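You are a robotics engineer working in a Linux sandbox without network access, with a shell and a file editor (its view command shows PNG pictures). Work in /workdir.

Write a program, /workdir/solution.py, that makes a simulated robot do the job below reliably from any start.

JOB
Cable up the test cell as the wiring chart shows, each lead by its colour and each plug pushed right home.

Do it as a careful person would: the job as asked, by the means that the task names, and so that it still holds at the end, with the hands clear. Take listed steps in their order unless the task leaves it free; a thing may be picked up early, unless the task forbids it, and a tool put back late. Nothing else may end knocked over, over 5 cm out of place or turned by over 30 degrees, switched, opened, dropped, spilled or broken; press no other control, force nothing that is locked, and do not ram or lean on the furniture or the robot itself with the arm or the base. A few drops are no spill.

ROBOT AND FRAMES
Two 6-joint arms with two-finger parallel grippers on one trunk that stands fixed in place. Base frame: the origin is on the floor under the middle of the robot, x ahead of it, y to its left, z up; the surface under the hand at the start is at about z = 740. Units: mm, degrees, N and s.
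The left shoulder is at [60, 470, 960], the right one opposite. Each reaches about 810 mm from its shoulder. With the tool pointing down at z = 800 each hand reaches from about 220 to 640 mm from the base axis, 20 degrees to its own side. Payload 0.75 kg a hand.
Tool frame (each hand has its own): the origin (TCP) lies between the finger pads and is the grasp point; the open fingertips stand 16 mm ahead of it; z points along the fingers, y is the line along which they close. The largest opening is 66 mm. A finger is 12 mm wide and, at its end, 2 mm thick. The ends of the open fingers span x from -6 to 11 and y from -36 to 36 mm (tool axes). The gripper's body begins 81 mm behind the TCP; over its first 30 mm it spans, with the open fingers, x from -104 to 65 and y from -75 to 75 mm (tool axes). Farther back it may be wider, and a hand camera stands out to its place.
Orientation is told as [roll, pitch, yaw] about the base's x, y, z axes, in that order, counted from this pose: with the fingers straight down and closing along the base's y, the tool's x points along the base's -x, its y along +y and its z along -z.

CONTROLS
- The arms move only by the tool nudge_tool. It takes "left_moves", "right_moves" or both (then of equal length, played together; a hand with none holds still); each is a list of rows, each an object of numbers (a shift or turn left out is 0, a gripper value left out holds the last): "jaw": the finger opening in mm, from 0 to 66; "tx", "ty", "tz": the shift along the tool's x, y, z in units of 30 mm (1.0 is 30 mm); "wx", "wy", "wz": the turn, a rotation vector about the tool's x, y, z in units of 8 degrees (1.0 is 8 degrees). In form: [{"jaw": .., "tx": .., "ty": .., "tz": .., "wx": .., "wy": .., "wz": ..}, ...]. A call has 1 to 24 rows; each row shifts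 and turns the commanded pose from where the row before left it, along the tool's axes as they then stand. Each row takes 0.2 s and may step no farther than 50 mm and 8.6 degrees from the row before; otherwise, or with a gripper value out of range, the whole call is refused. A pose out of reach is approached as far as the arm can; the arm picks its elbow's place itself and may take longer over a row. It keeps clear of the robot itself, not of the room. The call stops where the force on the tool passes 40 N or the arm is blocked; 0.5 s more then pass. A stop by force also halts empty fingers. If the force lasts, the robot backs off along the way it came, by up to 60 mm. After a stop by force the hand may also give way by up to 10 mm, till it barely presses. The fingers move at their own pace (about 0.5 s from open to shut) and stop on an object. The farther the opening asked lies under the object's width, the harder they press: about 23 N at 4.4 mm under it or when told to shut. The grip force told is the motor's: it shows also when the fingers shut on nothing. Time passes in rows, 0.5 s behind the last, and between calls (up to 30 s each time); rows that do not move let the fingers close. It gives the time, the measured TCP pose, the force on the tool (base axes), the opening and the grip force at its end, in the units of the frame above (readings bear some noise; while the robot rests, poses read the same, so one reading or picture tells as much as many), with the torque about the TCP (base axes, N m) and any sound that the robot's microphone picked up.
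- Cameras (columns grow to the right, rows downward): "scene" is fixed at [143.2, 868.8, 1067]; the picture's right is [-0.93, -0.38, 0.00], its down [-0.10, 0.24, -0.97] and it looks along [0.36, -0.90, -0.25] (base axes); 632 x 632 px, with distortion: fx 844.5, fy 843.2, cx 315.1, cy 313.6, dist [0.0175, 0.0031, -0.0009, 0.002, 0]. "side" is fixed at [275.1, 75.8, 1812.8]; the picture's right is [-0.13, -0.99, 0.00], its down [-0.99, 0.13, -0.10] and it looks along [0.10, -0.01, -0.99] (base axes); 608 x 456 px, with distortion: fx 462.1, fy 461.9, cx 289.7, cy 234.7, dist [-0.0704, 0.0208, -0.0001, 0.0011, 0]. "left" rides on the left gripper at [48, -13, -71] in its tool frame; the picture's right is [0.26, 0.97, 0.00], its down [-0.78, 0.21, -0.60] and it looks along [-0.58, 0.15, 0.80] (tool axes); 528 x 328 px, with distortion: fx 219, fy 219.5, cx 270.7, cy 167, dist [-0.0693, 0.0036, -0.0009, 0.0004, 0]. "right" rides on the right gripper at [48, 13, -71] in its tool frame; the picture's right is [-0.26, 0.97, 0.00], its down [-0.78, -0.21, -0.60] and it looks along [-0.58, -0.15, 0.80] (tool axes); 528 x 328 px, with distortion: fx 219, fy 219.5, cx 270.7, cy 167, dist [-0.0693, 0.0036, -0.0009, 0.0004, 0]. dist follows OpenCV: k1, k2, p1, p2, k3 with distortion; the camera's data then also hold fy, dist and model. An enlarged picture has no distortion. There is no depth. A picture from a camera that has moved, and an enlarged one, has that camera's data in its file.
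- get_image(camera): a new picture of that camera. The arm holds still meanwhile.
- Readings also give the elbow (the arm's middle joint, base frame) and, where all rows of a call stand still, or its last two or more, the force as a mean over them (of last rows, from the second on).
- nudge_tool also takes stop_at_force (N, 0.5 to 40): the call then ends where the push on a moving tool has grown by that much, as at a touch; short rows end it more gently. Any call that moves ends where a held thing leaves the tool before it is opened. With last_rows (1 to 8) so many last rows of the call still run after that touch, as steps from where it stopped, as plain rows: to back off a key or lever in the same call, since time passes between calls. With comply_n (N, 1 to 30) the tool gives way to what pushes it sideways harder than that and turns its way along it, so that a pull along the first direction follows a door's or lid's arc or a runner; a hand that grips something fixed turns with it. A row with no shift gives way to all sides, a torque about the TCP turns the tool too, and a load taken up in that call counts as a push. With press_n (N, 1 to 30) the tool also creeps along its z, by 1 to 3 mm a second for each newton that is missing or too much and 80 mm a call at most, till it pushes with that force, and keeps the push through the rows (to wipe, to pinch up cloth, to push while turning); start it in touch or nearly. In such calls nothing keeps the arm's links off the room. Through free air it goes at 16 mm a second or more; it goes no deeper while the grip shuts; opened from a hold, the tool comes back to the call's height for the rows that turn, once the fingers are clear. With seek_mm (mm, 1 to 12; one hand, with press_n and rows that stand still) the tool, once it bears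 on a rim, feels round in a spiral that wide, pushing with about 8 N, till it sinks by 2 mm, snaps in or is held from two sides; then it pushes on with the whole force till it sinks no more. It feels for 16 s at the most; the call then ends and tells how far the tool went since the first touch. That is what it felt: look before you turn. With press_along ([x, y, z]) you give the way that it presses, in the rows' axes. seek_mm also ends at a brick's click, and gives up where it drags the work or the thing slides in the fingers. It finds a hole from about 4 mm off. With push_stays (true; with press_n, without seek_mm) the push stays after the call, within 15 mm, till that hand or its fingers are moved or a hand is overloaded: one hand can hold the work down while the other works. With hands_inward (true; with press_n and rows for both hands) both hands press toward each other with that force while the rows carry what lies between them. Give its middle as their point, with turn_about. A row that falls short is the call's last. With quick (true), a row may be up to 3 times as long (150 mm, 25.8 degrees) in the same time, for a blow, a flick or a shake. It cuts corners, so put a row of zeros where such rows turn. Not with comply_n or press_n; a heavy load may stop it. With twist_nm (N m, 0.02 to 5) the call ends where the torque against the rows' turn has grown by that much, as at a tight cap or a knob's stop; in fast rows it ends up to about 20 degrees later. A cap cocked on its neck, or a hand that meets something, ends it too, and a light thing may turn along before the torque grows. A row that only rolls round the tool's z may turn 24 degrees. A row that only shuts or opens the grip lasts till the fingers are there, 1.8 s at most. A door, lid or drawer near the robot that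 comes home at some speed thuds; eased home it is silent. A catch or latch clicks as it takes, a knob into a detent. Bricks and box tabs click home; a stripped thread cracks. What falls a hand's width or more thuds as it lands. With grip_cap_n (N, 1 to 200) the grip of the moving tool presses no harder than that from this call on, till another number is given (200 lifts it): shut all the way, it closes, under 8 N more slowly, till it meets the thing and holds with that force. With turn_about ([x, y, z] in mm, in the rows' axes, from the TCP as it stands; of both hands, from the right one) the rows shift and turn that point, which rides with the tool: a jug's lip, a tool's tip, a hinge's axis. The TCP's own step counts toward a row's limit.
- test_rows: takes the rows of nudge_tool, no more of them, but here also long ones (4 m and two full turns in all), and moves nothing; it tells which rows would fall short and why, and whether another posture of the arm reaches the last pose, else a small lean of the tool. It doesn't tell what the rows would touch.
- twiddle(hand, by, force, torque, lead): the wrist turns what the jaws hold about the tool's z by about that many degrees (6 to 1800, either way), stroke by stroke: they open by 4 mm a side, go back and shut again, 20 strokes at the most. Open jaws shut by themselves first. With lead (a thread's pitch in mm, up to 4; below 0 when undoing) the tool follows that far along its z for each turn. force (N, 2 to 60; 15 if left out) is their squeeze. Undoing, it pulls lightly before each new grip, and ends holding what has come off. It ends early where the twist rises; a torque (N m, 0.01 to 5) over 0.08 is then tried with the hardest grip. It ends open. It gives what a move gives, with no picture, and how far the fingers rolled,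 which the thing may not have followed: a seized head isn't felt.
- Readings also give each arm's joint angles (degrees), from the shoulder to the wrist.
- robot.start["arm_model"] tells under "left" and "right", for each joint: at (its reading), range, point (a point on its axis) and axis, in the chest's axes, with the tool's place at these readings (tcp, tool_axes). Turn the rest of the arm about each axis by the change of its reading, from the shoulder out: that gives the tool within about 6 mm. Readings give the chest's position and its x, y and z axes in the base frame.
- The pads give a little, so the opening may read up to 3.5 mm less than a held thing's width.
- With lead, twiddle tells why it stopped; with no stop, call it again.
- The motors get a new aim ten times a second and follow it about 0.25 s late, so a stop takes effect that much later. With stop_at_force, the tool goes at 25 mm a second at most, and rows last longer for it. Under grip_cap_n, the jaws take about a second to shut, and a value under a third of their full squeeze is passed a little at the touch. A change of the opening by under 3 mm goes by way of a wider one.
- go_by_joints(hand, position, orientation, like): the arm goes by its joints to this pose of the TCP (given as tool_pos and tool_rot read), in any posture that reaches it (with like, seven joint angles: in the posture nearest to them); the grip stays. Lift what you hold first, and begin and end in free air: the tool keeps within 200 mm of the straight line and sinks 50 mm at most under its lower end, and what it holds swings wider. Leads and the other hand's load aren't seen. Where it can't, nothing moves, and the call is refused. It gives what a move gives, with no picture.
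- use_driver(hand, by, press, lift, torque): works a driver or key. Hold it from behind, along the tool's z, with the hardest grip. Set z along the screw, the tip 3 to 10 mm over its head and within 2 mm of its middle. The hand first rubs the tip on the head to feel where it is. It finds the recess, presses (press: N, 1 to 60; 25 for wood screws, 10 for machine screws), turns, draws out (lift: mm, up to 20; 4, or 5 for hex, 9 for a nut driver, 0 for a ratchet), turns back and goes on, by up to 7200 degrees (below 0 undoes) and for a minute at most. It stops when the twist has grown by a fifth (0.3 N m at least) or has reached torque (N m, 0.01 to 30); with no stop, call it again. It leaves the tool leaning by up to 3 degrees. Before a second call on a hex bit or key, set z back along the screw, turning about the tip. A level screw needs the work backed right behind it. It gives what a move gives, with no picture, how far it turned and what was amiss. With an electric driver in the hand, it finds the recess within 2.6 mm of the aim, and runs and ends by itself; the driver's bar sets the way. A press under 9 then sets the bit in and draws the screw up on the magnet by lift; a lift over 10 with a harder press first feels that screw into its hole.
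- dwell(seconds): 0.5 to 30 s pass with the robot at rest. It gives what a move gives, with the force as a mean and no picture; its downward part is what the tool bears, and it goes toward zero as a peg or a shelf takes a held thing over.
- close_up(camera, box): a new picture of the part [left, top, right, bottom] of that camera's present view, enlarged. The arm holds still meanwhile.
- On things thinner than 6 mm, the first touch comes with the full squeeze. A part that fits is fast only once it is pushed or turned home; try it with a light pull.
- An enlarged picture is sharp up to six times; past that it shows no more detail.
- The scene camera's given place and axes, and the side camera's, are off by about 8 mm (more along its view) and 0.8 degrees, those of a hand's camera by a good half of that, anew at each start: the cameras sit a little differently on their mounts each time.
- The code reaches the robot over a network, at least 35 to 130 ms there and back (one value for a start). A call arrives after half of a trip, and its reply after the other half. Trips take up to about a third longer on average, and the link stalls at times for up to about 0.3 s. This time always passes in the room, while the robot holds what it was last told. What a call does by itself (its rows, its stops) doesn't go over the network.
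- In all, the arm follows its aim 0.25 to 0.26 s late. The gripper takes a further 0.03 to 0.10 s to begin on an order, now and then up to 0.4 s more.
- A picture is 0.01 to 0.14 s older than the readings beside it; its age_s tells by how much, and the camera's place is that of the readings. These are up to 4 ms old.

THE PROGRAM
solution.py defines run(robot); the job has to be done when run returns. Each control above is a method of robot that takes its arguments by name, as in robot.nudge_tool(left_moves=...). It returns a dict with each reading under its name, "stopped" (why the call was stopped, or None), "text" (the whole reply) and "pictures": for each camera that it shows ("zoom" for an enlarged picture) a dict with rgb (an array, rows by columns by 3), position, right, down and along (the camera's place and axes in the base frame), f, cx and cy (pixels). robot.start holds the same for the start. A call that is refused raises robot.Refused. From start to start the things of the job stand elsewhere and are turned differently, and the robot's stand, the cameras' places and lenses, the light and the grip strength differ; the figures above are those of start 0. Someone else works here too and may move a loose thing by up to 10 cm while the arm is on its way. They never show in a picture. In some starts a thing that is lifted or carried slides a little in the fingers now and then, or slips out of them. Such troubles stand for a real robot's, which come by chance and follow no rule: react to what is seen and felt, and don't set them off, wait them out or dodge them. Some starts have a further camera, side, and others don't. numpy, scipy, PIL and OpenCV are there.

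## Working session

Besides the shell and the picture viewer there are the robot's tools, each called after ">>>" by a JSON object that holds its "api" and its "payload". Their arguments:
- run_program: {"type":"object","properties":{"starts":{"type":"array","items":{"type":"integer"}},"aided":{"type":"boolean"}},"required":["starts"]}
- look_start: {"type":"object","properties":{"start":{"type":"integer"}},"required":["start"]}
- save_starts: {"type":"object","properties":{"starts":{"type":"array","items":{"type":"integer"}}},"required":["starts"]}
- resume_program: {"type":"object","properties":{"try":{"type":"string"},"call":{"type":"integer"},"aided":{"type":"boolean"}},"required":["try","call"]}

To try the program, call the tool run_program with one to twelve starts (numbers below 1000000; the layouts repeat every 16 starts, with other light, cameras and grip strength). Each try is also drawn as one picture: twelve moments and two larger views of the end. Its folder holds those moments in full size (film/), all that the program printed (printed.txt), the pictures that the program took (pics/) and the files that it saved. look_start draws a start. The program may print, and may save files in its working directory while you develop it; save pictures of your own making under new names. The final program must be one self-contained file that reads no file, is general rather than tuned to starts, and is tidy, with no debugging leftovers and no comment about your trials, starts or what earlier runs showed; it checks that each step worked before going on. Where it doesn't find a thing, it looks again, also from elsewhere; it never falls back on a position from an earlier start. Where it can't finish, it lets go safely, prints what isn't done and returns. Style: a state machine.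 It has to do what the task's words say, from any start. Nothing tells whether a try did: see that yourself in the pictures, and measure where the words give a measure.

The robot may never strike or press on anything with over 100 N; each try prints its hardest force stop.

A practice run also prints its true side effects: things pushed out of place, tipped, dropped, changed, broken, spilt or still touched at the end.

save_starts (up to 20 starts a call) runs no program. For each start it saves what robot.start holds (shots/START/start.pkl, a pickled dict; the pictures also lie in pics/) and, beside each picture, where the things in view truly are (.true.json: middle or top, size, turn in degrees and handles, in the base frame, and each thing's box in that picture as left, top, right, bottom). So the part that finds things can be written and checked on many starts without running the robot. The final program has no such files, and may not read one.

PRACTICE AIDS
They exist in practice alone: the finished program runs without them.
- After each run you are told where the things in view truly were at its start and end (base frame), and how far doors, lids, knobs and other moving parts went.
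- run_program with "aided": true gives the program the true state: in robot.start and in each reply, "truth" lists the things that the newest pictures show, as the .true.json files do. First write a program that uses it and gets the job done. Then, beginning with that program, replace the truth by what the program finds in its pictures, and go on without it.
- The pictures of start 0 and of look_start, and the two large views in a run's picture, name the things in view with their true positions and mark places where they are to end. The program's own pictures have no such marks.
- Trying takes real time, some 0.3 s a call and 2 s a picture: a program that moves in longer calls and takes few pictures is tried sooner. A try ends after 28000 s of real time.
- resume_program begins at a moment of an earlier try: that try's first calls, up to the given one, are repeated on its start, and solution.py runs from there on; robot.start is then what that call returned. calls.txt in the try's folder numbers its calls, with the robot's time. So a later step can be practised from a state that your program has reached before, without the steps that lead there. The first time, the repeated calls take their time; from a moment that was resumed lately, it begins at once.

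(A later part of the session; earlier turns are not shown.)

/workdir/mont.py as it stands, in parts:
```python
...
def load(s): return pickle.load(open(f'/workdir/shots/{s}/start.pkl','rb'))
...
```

```bash
cd /workdir && cat p_job.py dbg.py dev.py
```

```text
# ---------------------------------------------------------------------------------------------
# The job, as a state machine: each state does one step, checks it and gives the next state
# ---------------------------------------------------------------------------------------------

TILT = 15  # of the fingers on a plug: the camera then sees its nose and the socket between them
FINGERTIPS = pose((3.5, 0, 16))  # the middle of the fingers' ends, in the tool's frame
GRASPS = [(13, 4.5), (7, 7.0), (20, 6.0)]  # opening beyond the plug's width, fingertips' height over the table
MAX_PICKS = 9  # for a lead


def grasp_on(plug, T, height):
    """The tool's pose for taking a plug at T with the fingertips so high over its underside."""
    return T @ tool_pose((plug.GRIP, 0, height - plug.height / 2), TILT, 0) @ inverse(FINGERTIPS)


class Job:
    def __init__(self, robot):
        self.hands = {side: Hand(robot, side) for side in ("left", "right")}
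        self.home = set()  # the sockets whose plug is home
        self.inspected = set()
        self.picks = Counter()  # tries at taking a plug, by colour
        self.troubles = Counter()  # steps that failed, by colour
        self.last_seen = {}  # where a loose plug lay, by colour
        self.hand = self.lead = self.plug = self.socket = None
        self.lying = None  # the pose of the plug to be taken
        self.held = None  # its pose in the tool's frame
        self.pushes = 0

    def run(self):
        state = self.choose
        while state:
            state = state()

    # -- Helpers ------------------------------------------------------------------------------

    @property
    def row(self):
        """The frame of the row of devices: the controller's front."""
        return self.hand.fronts["controller"]

    def socket_pose(self, socket):
        device, name = socket
        return self.hand.fronts[device] @ pose((0, FRONTS[device].sockets[name][0], 0))

    def open_sockets(self, lead):
        return [socket for socket in lead.sockets if socket not in self.home]

    def travel(self, target, within=10.0, jaw=None):
        """Go to a pose with the empty hand, at a height that clears the leads."""
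        hand = self.hand
        if hand.tool[2, 3] < SOCKET_LEVEL + 35:
            hand.step(raised(hand.tool, SOCKET_LEVEL + 55 - hand.tool[2, 3]), 20)
        return hand.go(target, within, 35, jaw)

    def park(self):
        if self.hand:
            self.travel(tool_pose((330, self.hand.out * 330, 1000), 0, 0), jaw=66)

    def take_up(self, lead):
        if self.hand is not self.hands[lead.side]:
            for self.hand in self.hands.values():
                if self.hand.side != lead.side and self.hand.out * self.hand.tool[1, 3] < 300:
                    self.park()
        self.hand, self.lead, self.plug = self.hands[lead.side], lead, PLUGS[lead.colour]

    def trouble(self, what, state):
        print(f"{self.lead.colour} lead: {what}")
        self.troubles[self.lead.colour] += 1
        return state

    def holding(self):
        return self.plug.width - 4 < self.hand.gap < self.plug.width + 2.5

    def see_front(self, device, guess, slack):
        """Look at a whole front that lies within slack mm of the guess; its pose, or None."""
        front = FRONTS[device]
        picture = self.hand.look(carry(guess, front.outline()), slack)
        guess, _ = front.search(picture, guess, (slack, slack, slack))
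        seen, marks = front.refine(picture, guess, (10, 10, 10, 5, 5, 8), (5, 3, 2, 1, 0.7), self.hand.hiders)
        return seen if len(marks) > 0.4 * len(front.marks) else None

    def see_socket(self, slack):
        """Correct the pose of the socket's front by what shows of it between the fingers."""
        hand, (device, name) = self.hand, self.socket
        front, across = FRONTS[device], FRONTS[device].sockets[name][0]
        width = 32 if slack > 3 else 14
        picture = hand.look(carry(self.socket_pose(self.socket), box_corners([0], [-width, width], [-width, 30])), slack)
        slacks = [s for s in (7, 4, 2, 1, 0.7) if s <= slack]
        spread = (slack / 2,) * 3 + (0.2 * slack,) * 3
        hiders = hand.hiders + self.plug.at(hand.tool @ self.held)
        seen, marks = front.refine(picture, hand.fronts[device], spread, slacks, hiders, across)
        if len(marks) >= 3:
            hand.fronts[device] = seen
        return len(marks) >= 3

    def see_held(self):
        """Measure how the plug sits in the fingers, where it may have slid or turned."""
        hand, plug = self.hand, self.plug
        picture = hand.look(carry(hand.tool @ self.held, plug.corners()), 9)
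        hiders, best = hand.hiders, (0.0, None)
        pivot = pose((plug.GRIP, 0, 0))
        for slide, lift, turn in [(0, 0, 0), (5, 0, 0), (-5, 0, 0), (0, 0, 14), (0, 0, -14), (0, -4, 0), (0, 4, 0),
                                  (10, 0, 0), (-10, 0, 0), (0, 0, 28), (0, 0, -28)]:
            guess = hand.tool @ self.held @ pivot @ pose((slide, 0, lift), (0, turn, 0)) @ inverse(pivot)
            seen, share = plug.refine(picture, guess, (4, 0.5, 4, 2, 8, 1.5), (3, 2, 1.5, 1, 0.6), hiders)
            if share > best[0]:
                best = (share, seen)
            if share > 0.88:
                break
        if best[0] > 0.7:
            self.held = inverse(hand.tool) @ best[1]
        return best[0] > 0.7

    def see_lying(self, reach):
        """Measure the plug on the table, which lies within reach mm of where it was last seen."""
        hand, plug = self.hand, self.plug
        picture = hand.look(carry(self.lying, plug.corners()), reach)
        guesses = [self.lying]
        if reach > 15:
            guesses = [T for T, _ in plug.sightings(picture, levelled(self.lying), (-70, 35), (-50, 50))]
            guesses.sort(key=lambda T: np.linalg.norm(T[:2, 3] - self.lying[:2, 3]))
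        for guess in guesses[:2]:
            slacks = (7, 5, 3, 2, 1, 0.6) if reach > 15 else (4, 3, 2, 1, 0.6)
            seen, share = plug.refine(picture, guess, (6, 6, 6, 3, 3, 8), slacks, hand.hiders, levelled(guess))
            if share > 0.72:
                self.lying = seen
                return True
        return False

    def nose_offset(self):
        """Where the tip of the held plug is, in the socket's frame."""
        return carry(inverse(self.socket_pose(self.socket)) @ self.hand.tool @ self.held, (self.plug.nose_length, 0, 0))

    def before_socket(self, distance):
        """The tool's pose that holds the plug's tip so far before the socket, in line with it."""
        return self.socket_pose(self.socket) @ pose((-distance - self.plug.nose_length, 0, 0)) @ inverse(self.held)

    # -- States -------------------------------------------------------------------------------

    def choose(self):
        """Take up the next lead; one that gave trouble waits till the others have had their turn."""
        leads = [lead for lead in WIRING if self.open_sockets(lead) and self.picks[lead.colour] < MAX_PICKS]
        if not leads:
            return self.inspect
        self.take_up(min(leads, key=lambda lead: self.troubles[lead.colour] // 3))
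        self.picks[self.lead.colour] += 1
        return self.find if all(device in self.hand.fronts for device, _ in self.lead.sockets) else self.survey

    def survey(self):
        """Find the fingertips and the fronts of this hand's devices, and from them the arm's own error."""
        hand = self.hand
        for y in (200, 260, 140):
            self.travel(tool_pose((330, hand.out * y, 900), 0, 0), jaw=66)
            if hand.find_fingertips():
                break
        else:
            return self.trouble("the camera does not show the fingertips", self.choose)
        sightings, rough = [], {}

        def record(device, guess, slack):
            seen = self.see_front(device, guess, slack)
            if seen is not None:
                sightings.append((device, hand.read, inverse(hand.tool) @ seen))
                rough.update(hand.calibrate(sightings))
            return seen is not None

        for x, y in ((310, 40), (270, -30), (350, 120)):
            self.travel(tool_pose((x, hand.out * y, 890), 52, 0))
            ahead = pose((x + 225, 0, SOCKET_LEVEL))
            picture = hand.look(carry(ahead, box_corners([-60, 60], [-190, 190], [-40, 40])))
            guess, score = FRONTS["controller"].search(picture, ahead, (90, 130, 35), (-20, -10, 0, 10, 20))
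            if score > 0.3 and record("controller", guess, 8):
                break
        else:
            return self.trouble("the controller is not to be seen", self.choose)

        devices = [device for lead in WIRING if lead.side == hand.side for device, _ in lead.sockets[1:]]
        for y, back in ((260, 210), (190, 250), (340, 230)):
            missing = [device for device in devices if device not in rough]
            if missing:
                self.travel(rough["controller"] @ tool_pose((-back, hand.out * y, 110), 52, 0))
                picture = hand.look(carry(rough["controller"], box_corners([0], hand.out * np.array([120, 470]), [-45, 45])))
                for device in missing:
                    picture.pose = hand.tool @ hand.mount
                    beside = rough["controller"] @ pose((0, hand.out * 310, 0))
                    guess, score = FRONTS[device].search(picture, beside, (30, 160, 30), (-6, 0, 6))
                    if score > 0.4:
                        record(device, guess, 8)

        # The arm's error changes with its posture, so the last looks are taken in the posture for plugging in.
        sightings.clear()
        for device in sorted(rough, key=lambda name: -hand.out * rough[name][1, 3]):
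            middle = hand.out * 55 if device == "controller" else 0
            for back, up in ((140, 60), (85, 25)):
                self.travel(rough[device] @ tool_pose((-back, middle, up), TILT + (back - 85) / 6, 0))
                if record(device, rough[device], 16):
                    hand.fronts[device] = rough[device]
        hand.fronts = {device: rough[device] for device in hand.fronts}
        if not all(device in hand.fronts for device, _ in self.lead.sockets):
            return self.trouble("one of its devices is not to be seen", self.choose)
        return self.find

    def find(self):
        """Look over the table for the lead's loose plugs, and pair one with a socket."""
        hand, sockets = self.hand, self.open_sockets(self.lead)
        to_row = inverse(self.row)
        sockets.sort(key=lambda socket: (to_row @ self.socket_pose(socket))[1, 3])
        between = np.mean([(to_row @ self.socket_pose(socket))[:3, 3] for socket in self.lead.sockets], 0) - (100, 0, 0)
        x, y = (to_row @ self.last_seen[self.lead.colour])[:2, 3] if self.lead.colour in self.last_seen else between[:2]
        found = []
        for back, aside in ((0, 0), (0, 1), (0, -1), (1, 0), (1, 1), (1, -1), (0, 2), (0, -2)):
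            middle = np.array([np.clip(x, -150, -110) - 110 * back, y + hand.out * 130 * aside])
            if not -90 < hand.out * middle[1] < 520:
                continue
            self.travel(self.row @ tool_pose((middle[0] - 70 + 30 * back, middle[1], 170), 20 - 7 * back, 0), jaw=66)
            picture = hand.look(carry(self.row, box_corners(middle[0] + np.array([-100, 100]),
                                                            middle[1] + np.array([-170, 170]), [-35])))
            for T, score in self.plug.sightings(picture, self.row, (middle[0] - 140, -8), (middle[1] - 260, middle[1] + 260)):
                if all(np.linalg.norm(T[:2, 3] - other[:2, 3]) > 30 for other, _ in found):
                    found.append((T, score))
            if sum(score > 0.93 for _, score in found) >= len(sockets):
                break
        if not found:
            self.last_seen.pop(self.lead.colour, None)
            return self.trouble("no loose plug is to be seen", self.choose)
        plugs = [T for T, _ in sorted(found, key=lambda sighting: -sighting[1])[:len(sockets)]]
        plugs.sort(key=lambda T: (to_row @ T)[1, 3])
        pairs = list(zip(plugs, sockets)) if len(plugs) == len(sockets) else [(plugs[0], socket) for socket in sockets]
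        pairs.sort(key=lambda pair: np.linalg.norm(pair[0][:2, 3] - self.socket_pose(pair[1])[:2, 3]))
        self.lying, self.socket = pairs[self.troubles[self.lead.colour] // 2 % len(plugs)]
        self.last_seen[self.lead.colour] = next((T for T in plugs if T is not self.lying), self.lying)
        return self.grasp

    def grasp(self):
        """Come down on the plug, looking again on the way, and shut the fingers on it."""
        hand, plug = self.hand, self.plug
        room, height = GRASPS[self.troubles[self.lead.colour] % len(GRASPS)]
        self.travel(raised(grasp_on(plug, levelled(self.lying), height), 70), jaw=50)
        if not self.see_lying(32):
            return self.trouble("the plug is not where it was seen", self.choose)
        hand.go(raised(grasp_on(plug, self.lying, height), 22), 2.0, 12, plug.width + room)
        if not self.see_lying(10):
            return self.trouble("the plug is not where it was seen", self.choose)
        hand.step(raised(grasp_on(plug, self.lying, height), 9), 4)
        hand.step(grasp_on(plug, self.lying, height), 3)
        for _ in range(3):
            if not self.see_lying(8):
                return self.trouble("the plug is not between the fingers", self.choose)
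            miss = twist_of(inverse(hand.tool) @ grasp_on(plug, self.lying, height))
            if np.all(np.abs(miss[:3]) < (2.5, 3.0, 1.8)):
                break
            hand.step(grasp_on(plug, self.lying, height), 2)
        # Shutting the fingers centres the plug and squares it to them.
        nominal = inverse(grasp_on(plug, np.eye(4), height)) @ pose((plug.GRIP, 0, 0))
        offset = twist_of(inverse(hand.tool @ nominal) @ self.lying @ pose((plug.GRIP, 0, 0))) * (1, 0, 1, 0, 1, 0)
        self.held = nominal @ pose(offset[:3], offset[3:]) @ pose((-plug.GRIP, 0, 0))
        hand.set_jaw(0)
        if not self.holding():
            return self.trouble(f"the fingers shut to {hand.gap:.0f} mm, not on the plug alone", self.let_go)
        self.pushes = 0
        return self.carry

    def carry(self):
        """Lift the plug and bring it before its socket, over the plugs that are in."""
        hand = self.hand
        end = self.before_socket(60)
        far = abs((inverse(end) @ hand.tool)[1, 3]) > 45
        level = SOCKET_LEVEL + (40 if far else 20)
        lifted = raised(hand.tool, level - hand.tool[2, 3])
        ahead = (inverse(self.row) @ lifted)[0, 3] + 95
        if far and ahead > 0:
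            lifted = moved(lifted, np.r_[-ahead * self.row[:3, 0], 0, 0, 0])
        arrived = hand.step(lifted, 14) and hand.step(raised(end, level - end[2, 3]), 16)
        if not self.holding():
            return self.trouble("the plug slipped out", self.let_go)
        if not arrived:
            return self.trouble("the lead is held back", self.put_down)
        return self.align

    def align(self):
        """Bring the plug's tip up to the socket in ever shorter steps, so that no joint has to turn back."""
        hand = self.hand
        for distance, slack in ((45, 7), (24, 3), (12, 2), (6, 0), (1.5, 0)):
            if distance == 45:
                hand.go(self.before_socket(distance), 3.0, 8)
            else:
                hand.step(self.before_socket(distance), 3)
            if not self.holding():
                return self.trouble("the plug slipped out", self.let_go)
            if distance in (45, 12) and not self.see_held():
                return self.trouble("the plug sits askew in the fingers", self.put_down)
            if slack and not self.see_socket(slack) and distance == 45:
                return self.trouble("the socket is not to be seen", self.put_down)
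        return self.push

    def push(self):
        """Set the tip in with a light push, then push the plug home till it snaps."""
        hand, way = self.hand, self.socket_pose(self.socket)[:3, 0]
        self.pushes += 1
        snapped = hand.press(way, 5, 6)
        if snapped or self.nose_offset()[0] > 4:
            for force in (15, 19, 23):
                snapped = snapped or hand.press(way, force, 6)
        hand.press(way, 1, 5)
        return self.release if snapped else self.withdraw

    def withdraw(self):
        """Draw the plug back for another try."""
        hand = self.hand
        hand.step(self.before_socket(15), 4)
        if not self.holding():
            return self.trouble("the plug slipped out", self.let_go)
        if self.pushes >= 4:
            return self.trouble("the plug does not go in", self.put_down)
        return self.align

    def release(self):
        """Let go of the plug in its socket and draw the fingers off upward."""
        hand = self.hand
        hand.set_jaw(self.plug.width + 16)
        hand.step(moved(hand.tool, np.r_[-8 * self.row[:3, 0] + (0, 0, 45), 0, 0, 0]), 10)
        self.home.add(self.socket)
        self.troubles[self.lead.colour] = 0
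        return self.choose

    def put_down(self):
        """Lay the plug on the table, clear of the devices."""
        hand = self.hand
        place = inverse(self.row) @ hand.tool @ self.held
        spot = self.row @ pose((min(place[0, 3], -80), place[1, 3], TABLE + self.plug.height / 2 - SOCKET_LEVEL))
        hand.step(raised(spot, 30) @ inverse(self.held), 10)
        hand.step(raised(spot, 3) @ inverse(self.held), 6)
        return self.let_go

    def let_go(self):
        self.last_seen[self.lead.colour] = self.hand.tool
        self.hand.set_jaw(self.plug.width + 16)
        return self.choose

    def inspect(self):
        return self.finish

    def finish(self):
        for self.hand in self.hands.values():
            self.park()
        for lead in WIRING:
            for device, name in self.open_sockets(lead):
                print(f"Not done: the {lead.colour} lead is not home in socket {name} of the {device}.")
        return None


def run(robot):
    Job(robot).run()


# ---- development wrapper ----
import pickle as _pk, time as _time
np.set_printoptions(linewidth=200,suppress=True,precision=2)
_LOG=[]; _N=[0]; _STEPS=[]
def _note(tag,**k): _LOG.append((tag,_N[0],k))
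def _wrap(cls,name,after):
    f=getattr(cls,name)
    def g(self,*a,**k):
        r=f(self,*a,**k); after(self,r,*a,**k); return r
    g.__name__=name; setattr(cls,name,g)
def _extra(r): return [l for l in r['text'].split('\n') if not l.startswith(('left_','right_','chest','time','left joints','right joints','stops so far'))]
def _sent(H,r,rows,**k):
    e=_extra(H.reply)
    if e or 'press_n' in k: print(f"   [{_N[0]}]",{a:b for a,b in k.items() if a!='press_along'},'F',H.force,'gap',H.gap,e,('nose',_J[0].nose_offset()) if 'press_n' in k and _J[0].held is not None else '')
_wrap(Hand,'send',_sent)
def _stepped(H,r,target,*a,**k):
    _STEPS.append((H.side,_N[0],target,H.tool,H.read,H.aim,H.jacobian(),H.force,H.play.copy(),H.sag.copy(),_S[0]))
    if _S[0] in('grasp','align','withdraw','carry','release'): print(f"   [{_N[0]}] step to",target[:3,3].round(),'miss',gap_between(target,H.tool),'F',H.force,H.gap)
_wrap(Hand,'step',_stepped)
_wrap(Hand,'find_fingertips',lambda H,r:print('   tips',r,H.mount[:3,3]))
_wrap(Hand,'calibrate',lambda H,r,s:print('     skew',twist_of(H.skew)))
_wrap(Hand,'set_jaw',lambda H,r,j:print(f'   [{_N[0]}] jaw',j,H.gap,'F',H.force))
def _pic(p): return dict(n=p.n,pose=p.pose.copy())
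def _front(F,r,pic,guess,spread,slacks=(),hiders=(),about=0):
    name=[n for n,f in FRONTS.items() if f is F][0]; A=pose((0,about,0)); H=_J[0].hand
    print(f'   [{pic.n}] front',name,twist_of(inverse(guess@A)@r[0]@A),len(r[1]),'/',len(F.marks))
    _note('front',pic=_pic(pic),name=name,guess=guess,T=r[0],marks=r[1],tool=H.tool,gap=H.gap,about=about,held=_J[0].held,colour=_J[0].lead.colour,state=_S[0],spread=spread,slacks=slacks)
_wrap(Front,'refine',_front)
_wrap(Front,'search',lambda F,r,pic,*a:print(f'   [{pic.n}] search',round(r[1],2),twist_of(r[0])))
def _plug(P,r,pic,guess,spread,*a):
    H=_J[0].hand; nom=inverse(grasp_on(P,np.eye(4),4.5))@pose((P.GRIP,0,0))
    print(f'   [{pic.n}] plug',round(r[1],2),twist_of(r[0]),'in hand',twist_of(inverse(H.tool@nom)@r[0]@pose((P.GRIP,0,0))))
    _note('plug',pic=_pic(pic),colour=P.colour,guess=guess,T=r[0],share=r[1],tool=H.tool,gap=H.gap,state=_S[0],spread=spread)
_wrap(Plug,'refine',_plug)
_wrap(Plug,'sightings',lambda P,r,pic,fr,*a:(print(f'   [{pic.n}] sightings',[((inverse(_J[0].row)@T)[:2,3].round().tolist(),round(heading_of(inverse(_J[0].row)@T)),round(q,2)) for T,q in r]),_note('sight',pic=_pic(pic),colour=P.colour,frame=fr,span=a,found=r)))
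def _looked(H,r,*a,**k): r.n=_N[0]; _PICS[r.n]=(cv2.imencode('.jpg',r.rgb,[cv2.IMWRITE_JPEG_QUALITY,97,cv2.IMWRITE_JPEG_SAMPLING_FACTOR,cv2.IMWRITE_JPEG_SAMPLING_FACTOR_444])[1],r.K,r.pose.copy(),_S[0])
_wrap(Hand,'look',_looked)
_J=[None]; _S=['']; _PICS={}
class _Robot:
    def __init__(s,r): s._r=r
    def __getattr__(s,n):
        v=getattr(s._r,n)
        if n in('start','Refused'): return v
        def g(**k): _N[0]+=1; return v(**k)
        return g
def _run(job):
    _J[0]=job; state=job.choose
    while state:
        _S[0]=state.__name__
        print(f'[{_N[0]}] {_S[0]}',job.lead.colour if job.lead else '',job.socket if _S[0] in('grasp','push') else '',f"t={job.hand.reply['time'] if job.hand else 0}")
        state=state()
Job.run=_run
_plain=run
def run(robot):
    t=_time.time()
    try: _plain(_Robot(robot))
    finally:
        _pk.dump(dict(log=_LOG,pics=_PICS,steps=_STEPS,fronts={s:h.fronts for s,h in _J[0].hands.items()}),open('log.pkl','wb'))
        print('SUMMARY home',len(_J[0].home),'picks',dict(_J[0].picks),'real',round(_time.time()-t),'cpu',round(_time.process_time()))
import json,pickle,glob,sys
for f in ('p_geom.py','p_face.py','p_plug.py','p_cell.py','p_hand.py','p_job.py'): exec(open('/workdir/'+f).read())
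from mont import grid,save
np.set_printoptions(linewidth=200,suppress=True,precision=2)
def lp(f):
    p=json.load(open(f[:-4]+'.json')); p['rgb']=cv2.imread(f)[...,::-1].copy(); return Picture(p)
def rp(run,n): return lp(glob.glob(f'/workdir/runs/{run:03d}_*/pics/{n:03d}_*.png')[0])
def draw(p,P,T,hiders=(),k=2,crop=None,im=None,col=None):
    if im is None: im=cv2.resize(p.rgb,None,fx=k,fy=k,interpolation=cv2.INTER_CUBIC)
    pts,_,_,c=P.outline(carry(inverse(T),p.eye)); W=carry(T,pts)
    sh=np.ones(len(W),bool)
    for h in hiders: sh&=~h.meets(p.eye,W,margin=.6)
    uv=(p.project(W)+.5)*k-.5
    for u,cc in zip(uv[sh],c[sh]): cv2.circle(im,tuple((u*16).astype(int)),14,col or ((0,255,255) if cc else (255,0,255)),-1,cv2.LINE_AA,4)
    if crop:
        c=((uv.min(0)+uv.max(0))/2).astype(int); im=cv2.getRectSubPix(im,crop,tuple(map(float,c)))
    return im
def up(im): return np.ascontiguousarray(im[::-1,::-1])
def rlog(run,start=None):
    return pickle.load(open(glob.glob(f'/workdir/runs/{run:03d}_start{"*" if start is None else start}/log.pkl')[0],'rb'))
def lpic(L,n,P=None):
    j,K,T,_=L['pics'][n]; rgb=cv2.imdecode(j,1)
    p=Picture(dict(rgb=rgb,f=K[0,0],fy=K[1,1],cx=K[0,2],cy=K[1,2],position=T[:3,3],right=T[:3,0],down=T[:3,1],along=T[:3,2]))
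    if P is not None: p.pose=P
    p.n=n; return p
def label(im,t):
    im=np.ascontiguousarray(im); cv2.putText(im,str(t),(3,16),0,.55,(255,0,255),2); return im
def fitsize(im,w,h):
    k=min(w/im.shape[1],h/im.shape[0]); return cv2.resize(im,None,fx=k,fy=k,interpolation=cv2.INTER_AREA if k<1 else cv2.INTER_CUBIC)
def show(L,ns,nc=3,w=528,h=400,out='v/m.png'):
    ims=[]
    for n in ns:
        p=lpic(L,n); im=cv2.resize(p.rgb,None,fx=2,fy=2,interpolation=cv2.INTER_CUBIC); t=f'{n} {L["pics"][n][3]}'
        es=[k for tag,m,k in L['log'] if tag=='plug' and k['pic']['n']==n]
        if es:
            k=max(es,key=lambda k:k['share']); p.pose=k['pic']['pose']; im=draw(p,PLUGS[k['colour']],k['T'],Fingers(k['gap']).at(k['tool']),im=im); t+=f' {k["share"]:.2f}'
        for k in [k for tag,m,k in L['log'] if tag=='front' and k['pic']['n']==n]:
            p.pose=k['pic']['pose']; F=FRONTS[k['name']]
            uv=(p.project(carry(k['T'],np.c_[np.zeros(len(F.marks)),F.marks[:,:2]]))+.5)*2-.5
            for i,u in enumerate(uv): cv2.circle(im,tuple(int(v) for v in np.clip(u,-1e4,1e4)),4,(0,255,0) if i in k['marks'] else (255,0,0),-1)
        ims.append(label(fitsize(up(im),w,h),t))
    save(out,grid(ims,nc))
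```

View /workdir/start0/pics/000_side.png

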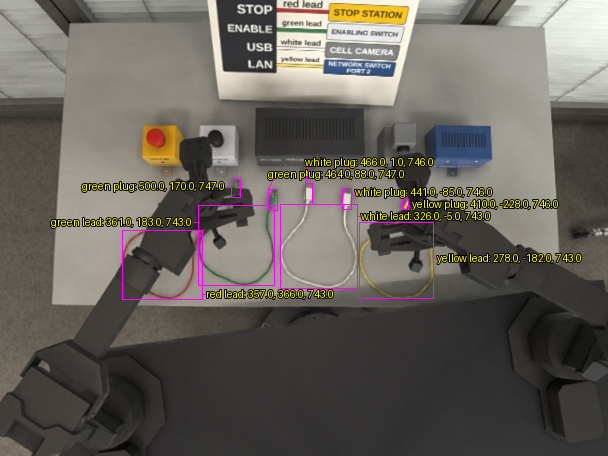

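View /workdir/start0/pics/000_scene.png

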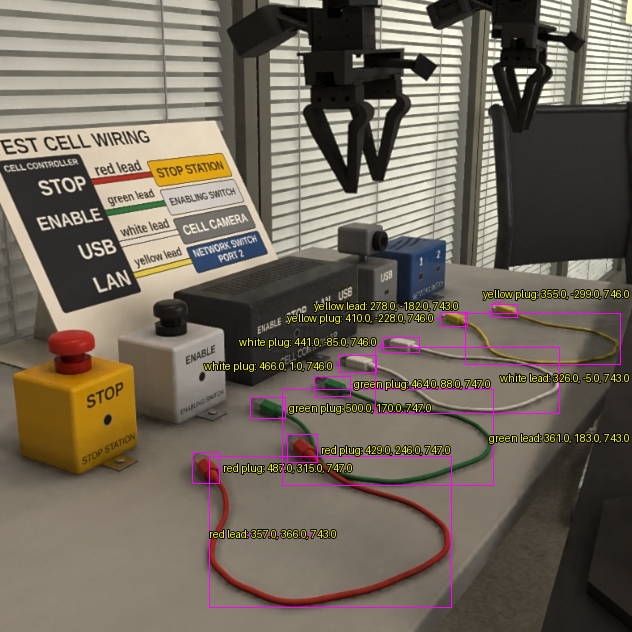

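```bash
cd /workdir && ls runs runs/015_start0 && head -150 runs/015_start0/printed.txt | cut -c1-220; python3 -c "
import pickle,numpy as np
np.set_printoptions(linewidth=200,suppress=True,precision=0)
L=pickle.load(open('layouts.pkl','rb'))
print(type(L)); 
for k in (L if isinstance(L,dict) else range(len(L))): print(k,L[k])
" | cut -c1-900 | head -40
```

```text
runs:
002_start0
003_start0
004_start0
005_start0
006_start0
007_start7
008_start0
009_start0
010_start0
010_start3
010_start5
011_start0
012_start0
013_start0
014_start0
015_start0
016_start0

runs/015_start0:
calls.txt
film
film.png
log.pkl
pics
printed.txt
solution.py
[0] choose   t=0
[1] survey green  t=0.0
   tips True [ 50.65 -10.15 -72.65]
   [5] search 0.68 [543.82 -13.79 791.     0.     0.   -10.  ]
   [6] search 0.7 [535.77 -13.38 793.     0.     0.   -10.  ]
   [6] front controller [ 2.4   0.41 -1.44  1.32 -2.12  0.73] 46 / 46
     skew [ 1.72  0.01  1.3   0.51  2.55 -0.69]
   [8] search 0.93 [556.12 185.97 779.     0.     0.    -9.27]
   [9] search 0.92 [556.12 185.97 779.     0.     0.    -9.27]
   [9] front enabling switch [ 2.09  0.25 -1.19  0.92  0.88  0.11] 24 / 24
     skew [ 1.92  0.05  1.91  0.18  2.19 -1.51]
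   [8] search 0.92 [584.18 314.59 778.     0.     0.    -8.5 ]
   [10] search 0.93 [584.33 315.58 778.     0.     0.    -8.5 ]
   [10] front stop station [-3.68 -1.03  1.09  0.61  0.49  0.18] 19 / 19
     skew [ 1.98  0.06  2.08  0.11  2.03 -1.75]
   [12] search 0.89 [573.83 323.54 771.     0.     0.    -8.12]
   [12] front stop station [-0.44  0.78 -0.16  1.74  2.19  0.29] 19 / 19
     skew [-0.5   0.02 -1.05  2.28 -0.31 -1.  ]
   [14] search 0.91 [576.8  321.08 781.     0.     0.    -9.43]
   [14] front stop station [ 0.5   0.51 -0.64  0.22 -0.13  0.5 ] 19 / 19
     skew [-0.62 -0.01 -0.71  1.78 -0.35 -2.4 ]
   [17] search 0.94 [562.11 195.51 782.     0.     0.    -8.21]
   [17] front enabling switch [ 0.46  0.04  0.18  0.25 -0.4   0.66] 24 / 24
     skew [-0.04 -0.26 -0.71  1.86 -0.14 -2.45]
   [19] search 0.94 [562.03 197.31 780.     0.     0.    -7.53]
   [19] front enabling switch [-0.39 -0.36  0.06  0.55  0.08  0.31] 24 / 24
     skew [-0.07 -0.28 -0.68  1.8  -0.14 -2.94]
   [22] search 0.71 [536.87  -5.29 783.     0.     0.    -8.29]
   [22] front controller [-0.21  0.09  0.18 -0.18 -1.3   1.19] 28 / 46
     skew [ 0.65 -0.46 -0.99  1.85  0.15 -2.59]
   [24] search 0.62 [535.33  -4.84 780.     0.     0.    -7.44]
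   [24] front controller [-0.54  0.29 -0.25  0.47 -0.62  0.54] 25 / 46
     skew [ 0.67 -0.52 -1.25  1.82  0.26 -2.88]
[24] find green  t=23.8
   [27] sightings [([-60.0, 81.0], -20, 1.21), ([-34.0, 172.0], -10, 1.21)]
[27] grasp green ('enabling switch', 'ENABLE') t=27.5
   [28] step to [504. 176. 831.] miss [ 2.02 -2.22 -1.35 -0.33  0.22 -0.13] F [-7.2  5.3 -0.3] 50.1
   [29] sightings [([-42.0, 164.0], -20, 1.25), ([-96.0, 178.0], 170, 0.84)]
   [29] plug 0.98 [512.39 165.81 745.04   0.46   0.34 -22.45] in hand [-10.01  -2.97 -71.17   0.79   0.31  -5.42]
   [30] step to [495. 173. 780.] miss [ 1.27 -1.36  2.22 -0.3  -0.24  0.08] F [ 1.8 -0.4  2.1] 26.0
   [31] step to [495. 173. 780.] miss [-1.12 -0.35 -0.08  0.14 -0.01 -0.54] F [ 0.  -0.5  1.5] 26.0
   [32] plug 0.96 [512.61 165.45 745.26   0.18   1.18 -22.67] in hand [  1.43   0.38 -21.45  -0.57   0.72   0.31]
   [33] step to [496. 173. 768.] miss [-1.56 -0.19 -0.63  0.2  -0.08 -0.12] F [-5.5  3.1  2.1] 26.0
   [34] step to [496. 173. 759.] miss [-0.16  0.22  1.07 -0.15  0.09  0.08] F [-6.1  4.7  2.7] 26.0
   [35] plug 1.0 [512.9  165.08 745.32   1.14   1.05 -22.64] in hand [ 0.67 -0.33 -0.98  1.13  0.03 -0.04]
   [36] jaw 0 12.2 F [-6.6  5.   1.3]
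[36] carry green  t=37.8
   [37] step to [496. 172. 800.] miss [-2.88  2.58 -6.46  0.52  0.86  0.42] F [ 2.  -1.7 -5.3] 12.2
   [38] step to [471. 208. 800.] miss [ 0.15  1.66  0.1   0.25 -0.21 -0.08] F [ 8.2 -5.6 -4. ] 12.2
[38] align green  t=40.8
   [39] step to [486. 206. 794.] miss [-0.84 -0.71  2.02 -0.19  0.07 -0.01] F [-6.9  5.2  1. ] 12.2
   [40] plug 0.99 [503.76 202.96 782.29  -0.78  -0.18  -7.29] in hand [ 0.09  0.19 -0.79 -0.57 -0.24 -0.33]
   [41] front enabling switch [-0.41  0.12 -0.09  0.45  0.33  0.28] 9 / 24
   [42] step to [507. 203. 794.] miss [-0.11 -0.27 -0.2  -0.41  0.05 -0.01] F [-8.   4.9  1. ] 12.2
   [43] front enabling switch [-0.02 -0.14  0.37  0.04 -0.08 -0.09] 7 / 24
   [44] step to [519. 201. 794.] miss [ 0.41 -0.41  0.14  0.1  -0.17 -0.06] F [-7.9  4.8  0.9] 12.2
   [45] plug 0.99 [537.98 199.1  780.57   0.67  -0.18  -6.84] in hand [ 0.13  0.18 -0.87 -0.5  -0.48 -0.33]
   [46] front enabling switch [-0.02 -0.5   0.36  0.01  0.14 -0.05] 5 / 24
   [47] step to [525. 200. 795.] miss [-0.72 -0.06  0.75  0.34  0.23  0.09] F [-7.4  3.4  1.2] 12.2
   [48] step to [529. 200. 795.] miss [ 0.5   0.38 -0.92  0.08 -0.13  0.04] F [-7.1  5.   2.1] 12.1
[48] push green ('enabling switch', 'ENABLE') t=49.6
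   [49] {'press_n': 5} F [-13.6   8.7   2.7] gap 12.1 [] ('nose', array([ 7.06, -0.12, -1.84]))
   [50] {'press_n': 15} F [-25.7  14.1  10.1] gap 12.2 ['heard: snap'] ('nose', array([14.11, -0.48, -3.27]))
   [51] {'press_n': 1} F [-2.4  1.4  4.2] gap 12.2 [] ('nose', array([13.52, -0.37, -3.55]))
[51] release green  t=54.8
   [52] jaw 29 29.1 F [-2.4  0.3  0.6]
   [53] step to [537. 198. 837.] miss [ 0.04  1.44  0.69  0.05 -0.31 -0.08] F [ 8.6 -5.6 -3. ] 29.1
[53] choose green  t=58.2
[53] find green  t=58.2
   [55] sightings [([-58.0, 85.0], -10, 1.22)]
[55] grasp green ('controller', 'ENABLE') t=60.4
   [56] step to [470.  92. 831.] miss [ 2.8   1.1  -1.95  0.43  0.06  0.48] F [-7.7  6.7  1.3] 50.2
   [57] sightings [([-67.0, 78.0], -20, 1.25), ([-121.0, 92.0], 170, 0.81)]
   [57] plug 0.97 [477.8   83.32 745.02   1.21   0.07 -22.23] in hand [-10.41  -6.46 -70.57   0.79   0.04  -5.82]
   [58] step to [460.  90. 780.] miss [ 0.39 -1.48 -0.22  0.16  0.08  0.05] F [ 1.3 -1.3  2.1] 26.1
   [59] plug 0.97 [477.55  83.45 745.45   2.68   0.35 -22.31] in hand [ -1.     0.77 -21.2    1.27   0.43  -0.13]
   [60] step to [460.  90. 768.] miss [-0.78 -0.69 -0.33 -0.38  0.07 -0.24] F [-6.5  7.1  3.4] 26.1
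   [61] step to [460.  90. 759.] miss [ 0.22 -0.4   1.57  0.01 -0.24 -0.12] F [-4.2  5.   3.2] 26.1
   [62] plug 0.91 [478.2   83.26 746.12   4.46  -0.19 -22.13] in hand [ 0.28  0.23 -0.96  1.73  0.04  0.3 ]
   [63] jaw 0 11.8 F [-6.5  6.3  2.5]
[63] carry green  t=69.5
   [64] step to [461.  89. 800.] miss [-2.2   2.2  -4.51  0.35  0.05 -0.13] F [ 7.8 -6.7 -4.5] 11.8
   [65] step to [456.  90. 800.] miss [ 1.62 -1.61  2.01 -0.2  -0.03  0.02] F [-0.2  0.2 -5.2] 11.8
[65] align green  t=72.8
   [66] step to [471.  89. 794.] miss [ 0.33  0.5   1.83 -0.3  -0.01 -0.21] F [-7.8  7.9  1.4] 11.8
   [67] plug 0.9 [490.53  86.8  782.09  -1.06  -1.33  -7.34] in hand [ 0.54  0.23 -1.15 -0.68 -1.31 -0.25]
   [68] front controller [-0.44 -0.21  0.11  0.08 -0.07 -0.63] 8 / 46
   [69] step to [491.  86. 794.] miss [-0.52 -2.31  0.7   0.09  0.01  0.14] F [-5.7  4.4  1.8] 11.8
   [70] front controller [-0.11 -0.26  0.08  0.12 -0.15  0.15] 7 / 46
   [71] step to [503.  84. 794.] miss [ 0.38 -0.17 -0.29  0.06  0.07 -0.08] F [-9.2  9.3  1.2] 11.8
   [72] plug 0.94 [522.56  81.9  779.89  -0.24  -0.82  -7.63] in hand [ 0.64  0.21 -1.26 -1.12 -1.99 -0.44]
   [73] front controller [-0.03 -0.22  0.18  0.06  0.06  0.01] 5 / 46
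   [74] step to [509.  83. 795.] miss [-0.67  0.04  0.36 -0.12  0.03  0.09] F [-9.1  9.6  0.8] 11.8
   [75] step to [514.  82. 795.] miss [ 1.86 -0.59  0.24 -0.04 -0.08  0.01] F [-10.2  10.5   0.9] 11.8
[75] push green ('controller', 'ENABLE') t=81.7
   [76] {'press_n': 5} F [-18.4  15.3   3.8] gap 11.8 [] ('nose', array([ 7.77, -0.53, -1.03]))
   [77] {'press_n': 15} F [-28.4  22.4   8.1] gap 11.9 ['heard: snap'] ('nose', array([13.85, -1.25, -3.43]))
   [78] {'press_n': 1} F [-11.4   8.4   3.1] gap 12.1 [] ('nose', array([13.53, -1.18, -3.95]))
[78] release green  t=86.9
   [79] jaw 29 29.2 F [-9.2  8.6  1.6]
   [80] step to [524.  79. 840.] miss [ 2.12  0.88 -0.98  0.12 -0.43 -0.25] F [10.  -8.9 -2.4] 29.2
[80] choose green  t=90.3
[80] find red  t=90.3
   [82] sightings [([-74.0, 307.0], -30, 1.27), ([-121.0, 230.0], -30, 1.15)]
[82] grasp red ('stop station', 'STOP') t=92.5
   [83] step to [485. 321. 832.] miss [ 0.09  1.09 -6.    0.63  1.04 -0.22] F [-5.5  1.7  2.5] 50.1
   [84] sightings [([-78.0, 303.0], -30, 1.28), ([-127.0, 330.0], 150, 0.82)]
   [84] plug 0.99 [492.61 305.57 744.82  -1.22   2.68 -39.65] in hand [ -0.81  -7.12 -67.39  -1.82   0.9   -2.11]
   [85] step to [479. 318. 781.] miss [ 1.21 -1.15 -2.82 -0.15  0.31 -0.36] F [0.8 0.3 1.7] 26.2
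   [86] step to [479. 318. 781.] miss [-4.59  1.04 -0.32  0.12  0.46  0.26] F [ 7.6 -2.3 -5.5] 26.2
   [87] step to [479. 318. 781.] miss [-2.99  0.54 -2.02  0.14  0.18 -0.1 ] F [-5.7  1.3  2.7] 26.2
   [88] step to [479. 318. 781.] miss [ 0.1  -0.45 -0.03 -0.06 -0.18 -0.17] F [-7.1  2.1  1.4] 26.2
   [89] plug 0.93 [493.61 304.68 745.39  -0.72   3.4  -39.81] in hand [  1.64   1.   -21.08   0.15   1.     0.03]
   [90] step to [480. 317. 769.] miss [ 2.25 -0.95  0.65 -0.15  0.13  0.18] F [-6.5  2.   3. ] 26.2
   [91] step to [480. 317. 760.] miss [-1.15  0.54 -0.25 -0.01  0.14  0.21] F [ 1.3 -1.1  3.2] 26.2
   [92] plug 0.92 [494.53 304.23 745.57  -0.6    3.23 -39.93] in hand [ 2.22  0.59  0.53  0.28 -0.21 -0.32]
   [93] jaw 0 12.1 F [2.  0.5 5. ]
[93] carry red  t=107.1
   [94] step to [479. 317. 800.] miss [-1.9   0.1   0.37 -0.07  0.07 -0.02] F [ 8.1 -2.5 -4.5] 12.1
   [95] step to [485. 335. 800.] miss [-2.94  1.49 -2.28  0.19  0.46  0.08] F [ 7.2 -2.1 -4.5] 12.1
[95] align red  t=111.0
   [96] step to [499. 333. 793.] miss [ 1.46 -1.2   8.31 -0.42 -0.75  0.07] F [-5.9  2.7  1.6] 12.1
   [97] step to [499. 333. 793.] miss [ 1.86 -0.81  1.91 -0.13 -0.8   0.15] F [-4.8  1.6  2.2] 12.1
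   [98] plug 0.91 [523.06 328.98 783.12  -1.09  -2.79  -8.19] in hand [ 3.16  0.14  0.79 -0.89 -2.25 -1.07]
   [99] front stop station [ 0.62  0.36 -0.83 -0.33  1.26  0.02] 7 / 19
   [100] step to [521. 330. 793.] miss [ 1.08 -0.05 -0.51  0.21 -0.37 -0.08] F [-6.5  3.1  1.6] 12.1
   [101] front stop station [ 1.2   1.14  0.58  0.26  0.28 -0.03] 7 / 19
   [102] step to [534. 329. 793.] miss [ 0.48 -0.37  0.9  -0.26  0.12 -0.2 ] F [-8.3  2.6  1.8] 12.1
   [103] plug 0.99 [555.22 326.7  781.2   -0.59   1.92  -7.33] in hand [ 3.03  0.12  0.86 -1.26 -1.99 -0.94]
   [104] front stop station [-0.43 -0.04  0.78  0.14  0.1   0.05] 3 / 19
   [105] step to [540. 329. 794.] miss [ 0.47  1.68  0.68  0.19 -0.03  0.41] F [-7.1  2.5  1.2] 12.1
   [106] step to [544. 328. 794.] miss [ 0.   -0.94  0.81 -0.2   0.04 -0.07] F [-8.4  2.6  0.5] 12.1
[106] push red ('stop station', 'STOP') t=120.8
   [107] {'press_n': 5} F [-15.9   3.3   4. ] gap 12.1 [] ('nose', array([ 2.66, -2.16, -2.61]))
   [108] {'press_n': 1} F [-2.3 -0.1  2. ] gap 12.1 [] ('nose', array([ 2.57, -2.18, -3.01]))
[108] withdraw red  t=124.2
   [109] step to [531. 330. 794.] miss [ 1.68  1.96  1.61 -0.11 -0.59 -0.13] F [ 9.7 -2.7 -4.4] 12.0
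[109] align red  t=126.2
   [110] step to [501. 333. 795.] miss [ 1.34  1.78  1.06  0.04 -0.31  0.29] F [ 8.9 -2.7 -4.2] 12.0
   [111] plug 0.99 [523.19 333.31 783.31   0.41   1.28  -6.63] in hand [ 3.03  0.14  0.87 -1.08 -2.04 -0.63]
   [112] front stop station [ 0.13  0.36 -0.92  0.31 -0.98  0.13] 5 / 19
   [113] step to [522. 331. 793.] miss [ 0.6  -1.5   0.94 -0.23 -0.34  0.15] F [-7.5  2.5  2.1] 12.0
   [114] front stop station [-0.66 -0.57  1.   -0.28 -0.03 -0.27] 6 / 19
   [115] step to [533. 329. 794.] miss [ 0.18 -0.28  0.6  -0.19 -0.    0.05] F [-8.   1.6  1.3] 12.0
   [116] plug 0.96 [554.09 326.74 781.42   0.03   0.64  -7.32] in hand [ 3.04  0.12  0.85 -1.01 -2.02 -0.62]
   [117] front stop station [-0.12 -0.16  0.21  0.05 -0.02  0.02] 3 / 19
   [118] step to [539. 328. 794.] miss [-0.52 -0.68  0.14  0.03 -0.   -0.03] F [-8.1  2.   1.9] 12.0
   [119] step to [543. 328. 794.] miss [-0.09  0.1  -0.21  0.02 -0.1  -0.03] F [-7.9  2.   1.4] 12.0
[119] push red ('stop station', 'STOP') t=135.2
   [120] {'press_n': 5} F [-12.5   4.3   2.5] gap 12.0 [] ('nose', array([ 8.01,  0.08, -1.48]))
<class 'dict'>
0 {'plugs': {('red', (487.0, 315.0, 747.0)): -40.0, ('red', (429.0, 246.0, 747.0)): -40.0, ('green', (500.0, 170.0, 747.0)): -24.0, ('green', (464.0, 88.0, 747.0)): -24.0, ('white', (466.0, 1.0, 746.0)): -16.0, ('white', (441.0, -85.0, 746.0)): -16.0, ('yellow', (410.0, -228.0, 746.0)): -38.0, ('yellow', (355.0, -299.0, 746.0)): -38.0}, 'sh': [60.0, 470.0, 0.0], 'shr': [60.0, -470.0, 0.0], 'chest': [-0.2, -0.1, 960.0], 'ctrl': (0.5181394815444946, array([[  1.,   0.,   0., 534.],
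       [ -0.,   1.,   0., -75.],
       [  0.,  -0.,   1., 782.],
       [  0.,   0.,   0.,   1.]]))}
1 {'plugs': {('red', (395.0, 338.0, 747.0)): -44.0, ('red', (334.0, 275.0, 747.0)): -44.0, ('green', (459.0, 75.0, 747.0)): 2.0, ('green', (463.0, -15.0, 747.0)): 2.0, ('white', (428.0, -119.0, 746.0)): 1.0, ('white', (428.0, -208.0, 746.0)): -6.0, ('yellow', (427.0, -171.0, 746.0)): 0.0, ('yellow', (427.0, -261.0, 746.0)): -1.0}, 'sh': [60.0, 470.0, 0.0], 'shr': [60.0, -470.0, 0.0], 'chest': [0.0, 0.1, 960.3], 'ctrl': (0.48237839341163635, array([[  1.,   0.,   0., 543.],
       [ -0.,   1.,   0.,  -9.],
       [  0.,   0.,   1., 774.],
       [  0.,   0.,   0.,   1.]]))}
2 {'plugs': {('red', (465.0, 329.0, 747.0)): 24.0, ('red', (502.0, 247.0, 747.0)): 24.0, ('green', (454.0, 146.0, 748.0)): -10.0, ('green', (438.0, 62.0, 748.0)): -10.0, ('white', (457.0, -16.0, 746.0)): -30.0, ('white', (412.0, -94.0, 746.0)): -30.0, ('yellow', (439.0, -171.0, 746.0)): -21.0, ('yellow', (406.0, -255.0, 746.0)): -21.0}, 'sh': [60.0, 470.0, 0.0], 'shr': [60.0, -470.0, 0.0], 'chest': [0.1, 0.0, 960.2], 'ctrl': (0.46462690830230713, array([[  1.,   0.,   0., 522.],
       [ -0.,   1.,   0.,  15.],
       [  0.,   0.,   1., 782.],
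       [  0.,   0.,   0.,   1.]]))}
3 {'plugs': {('red', (479.0, 345.0, 747.0)): -33.0, ('red', (430.0, 270.0, 747.0)): -33.0, ('green', (455.0, 199.0, 747.0)): -1.0, ('green', (454.0, 109.0, 747.0)): -1.0, ('white', (373.0, 18.0, 746.0)): 15.0, ('white', (396.0, -69.0, 746.0)): 15.0, ('yellow', (378.0, -251.0, 746.0)): 22.0, ('yellow', (411.0, -334.0, 746.0)): 22.0}, 'sh': [60.0, 470.0, 0.0], 'shr': [60.0, -470.0, 0.0], 'chest': [0.1, 0.2, 960.0], 'ctrl': (0.712840735912323, array([[  1.,   0.,   0., 539.],
       [ -0.,   1.,   0.,   4.],
       [  0.,   0.,   1., 785.],
       [  0.,   0.,   0.,   1.]]))}
4 {'plugs': {('red', (497.0, 281.0, 747.0)): -8.0, ('red', (484.0, 192.0, 747.0)): -8.0, ('green', (385.0, 99.0, 747.0)): 10.0, ('green', (395.0, 10.0, 748.0)): 14.0, ('white', (463.0, -59.0, 746.0)): 7.0, ('white', (473.0, -148.0, 746.0)): 6.0, ('yellow', (429.0, -193.0, 746.0)): -12.0, ('yellow', (410.0, -282.0, 746.0)): -14.0}, 'sh': [60.0, 470.0, 0.0], 'shr': [60.0, -470.0, 0.0], 'chest': [-0.1, 0.1, 960.0], 'ctrl': (0.5634225606918335, array([[  1.,   0.,   0., 537.],
       [ -0.,   1.,   0.,  -5.],
       [  0.,   0.,   1., 782.],
       [  0.,   0.,   0.,   1.]]))}
5 {'plugs': {('red', (457.0, 300.0, 747.0)): 10.0, ('red', (486.0, 213.0, 747.0)): 18.0, ('green', (432.0, 163.0, 748.0)): -26.0, ('green', (397.0, 80.0, 747.0)): -27.0, ('white', (398.0, 18.0, 746.0)): 14.0, ('white', (421.0, -69.0, 746.0)): 14.0, ('yellow', (439.0, -285.0, 746.0)): -38.0, ('yellow', (384.0, -356.0, 746.0)): -38.0}, 'sh': [60.0, 470.0, 0.0], 'shr': [60.0, -470.0, 0.0], 'chest': [-0.1, -0.0, 959.9], 'ctrl': (0.6509718894958496, array([[  1.,   0.,   0., 532.],
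       [ -0.,   1.,   0.,  -1.],
       [  0.,   0.,   1., 780.],
       [  0.,   0.,   0.,   1.]]))}
6 {'plugs': {('red', (444.0, 398.0, 747.0)): 19.0, ('red', (474.0, 314.0, 747.0)): 19.0, ('green', (461.0, 153.0, 747.0)): -37.0, ('green', (408.0, 79.0, 747.0)): -38.0, ('white', (461.0, -127.0, 746.0)): -37.0, ('white', (406.0, -199.0, 746.0)): -37.0, ('yellow', (419.0, -266.0, 746.0)): -21.0, ('yellow', (386.0, -350.0, 746.0)): -21.0}, 'sh': [60.0, 470.0, 0.0], 'shr': [60.0, -470.0, 0.0], 'chest': [0.2, -0.2, 960.0], 'ctrl': (0.5368984937667847, array([[  1.,   0.,  -0., 520.],
       [ -0.,   1.,  -0.,   0.],
       [  0.,   0.,   1., 778.],
       [  0.,   0.,   0.,   1.]]))}
7 {'plugs': {('red', (503.0, 329.0, 747.0)): -23.0, ('red', (467.0, 246.0, 747.0)): -23.0, ('green', (452.0, 186.0, 747.0)): 18.0, ('green', (480.0, 100.0, 747.0)): 18.0, ('white', (432.0, -114.0, 746.0)): -18.0, ('white', (405.0, -199.0, 747.0)): -19.0, ('yellow', (398.0, -256.0, 746.0)): -38.0, ('yellow', (343.0, -327.0, 746.0)): -38.0}, 'sh': [60.0, 470.0, 0.0], 'shr': [60.0, -470.0, 0.0], 'chest': [-0.0, 0.0, 960.1], 'ctrl': (0.6288162469863892, array([[  1.,   0.,   0., 532.],
       [ -0.,   1.,   0.,   2.],
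       [  0.,   0.,   1., 785.],
       [  0.,   0.,   0.,   1.]]))}
8 {'plugs': {('red', (453.0, 381.0, 747.0)): 5.0, ('red', (461.0, 291.0, 747.0)): 5.0, ('green', (443.0, 109.0, 747.0)): -5.0, ('green', (435.0, 20.0, 747.0)): -8.0, ('white', (455.0, -45.0, 746.0)): -18.0, ('white', (427.0, -130.0, 746.0)): -18.0, ('yellow', (378.0, -203.0, 746.0)): 24.0, ('yellow', (416.0, -285.0, 746.0)): 24.0}, 'sh': [60.0, 470.0, 0.0], 'shr': [60.0, -470.0, 0.0], 'chest': [0.0, -0.1, 960.0], 'ctrl': (0.6819474101066589, array([[  1.,   0.,   0., 514.],
       [ -0.,   1.,   0.,   3.],
       [  0.,   0.,   1., 776.],
       [  0.,   0.,   0.,   1.]]))}
9 {'plugs': {('red', (471.0, 402.0, 747.0)): 24.0, ('red', (526.0, 339.0, 747.0)): 24.0, ('green', (445.0, 169.0, 747.0)): -7.0, ('green', (444.0, 79.0, 747.0)): -8.0, ('white', (439.0, -49.0, 746.0)): 24.0, ('white', (477.0, -131.0, 746.0)): 23.0, ('yellow', (395.0, -232.0, 747.0)): -6.0, ('yellow', (399.0, -332.0, 746.0)): -2.0}, 'sh': [60.0, 470.0, 0.0], 'shr': [60.0, -470.0, 0.0], 'chest': [-0.1, 0.0, 960.0], 'ctrl': (0.6685225963592529, array([[  1.,   0.,   0., 533.],
       [ -0.,   1.,   0.,   6.],
       [  0.,   0.,   1., 783.],
```

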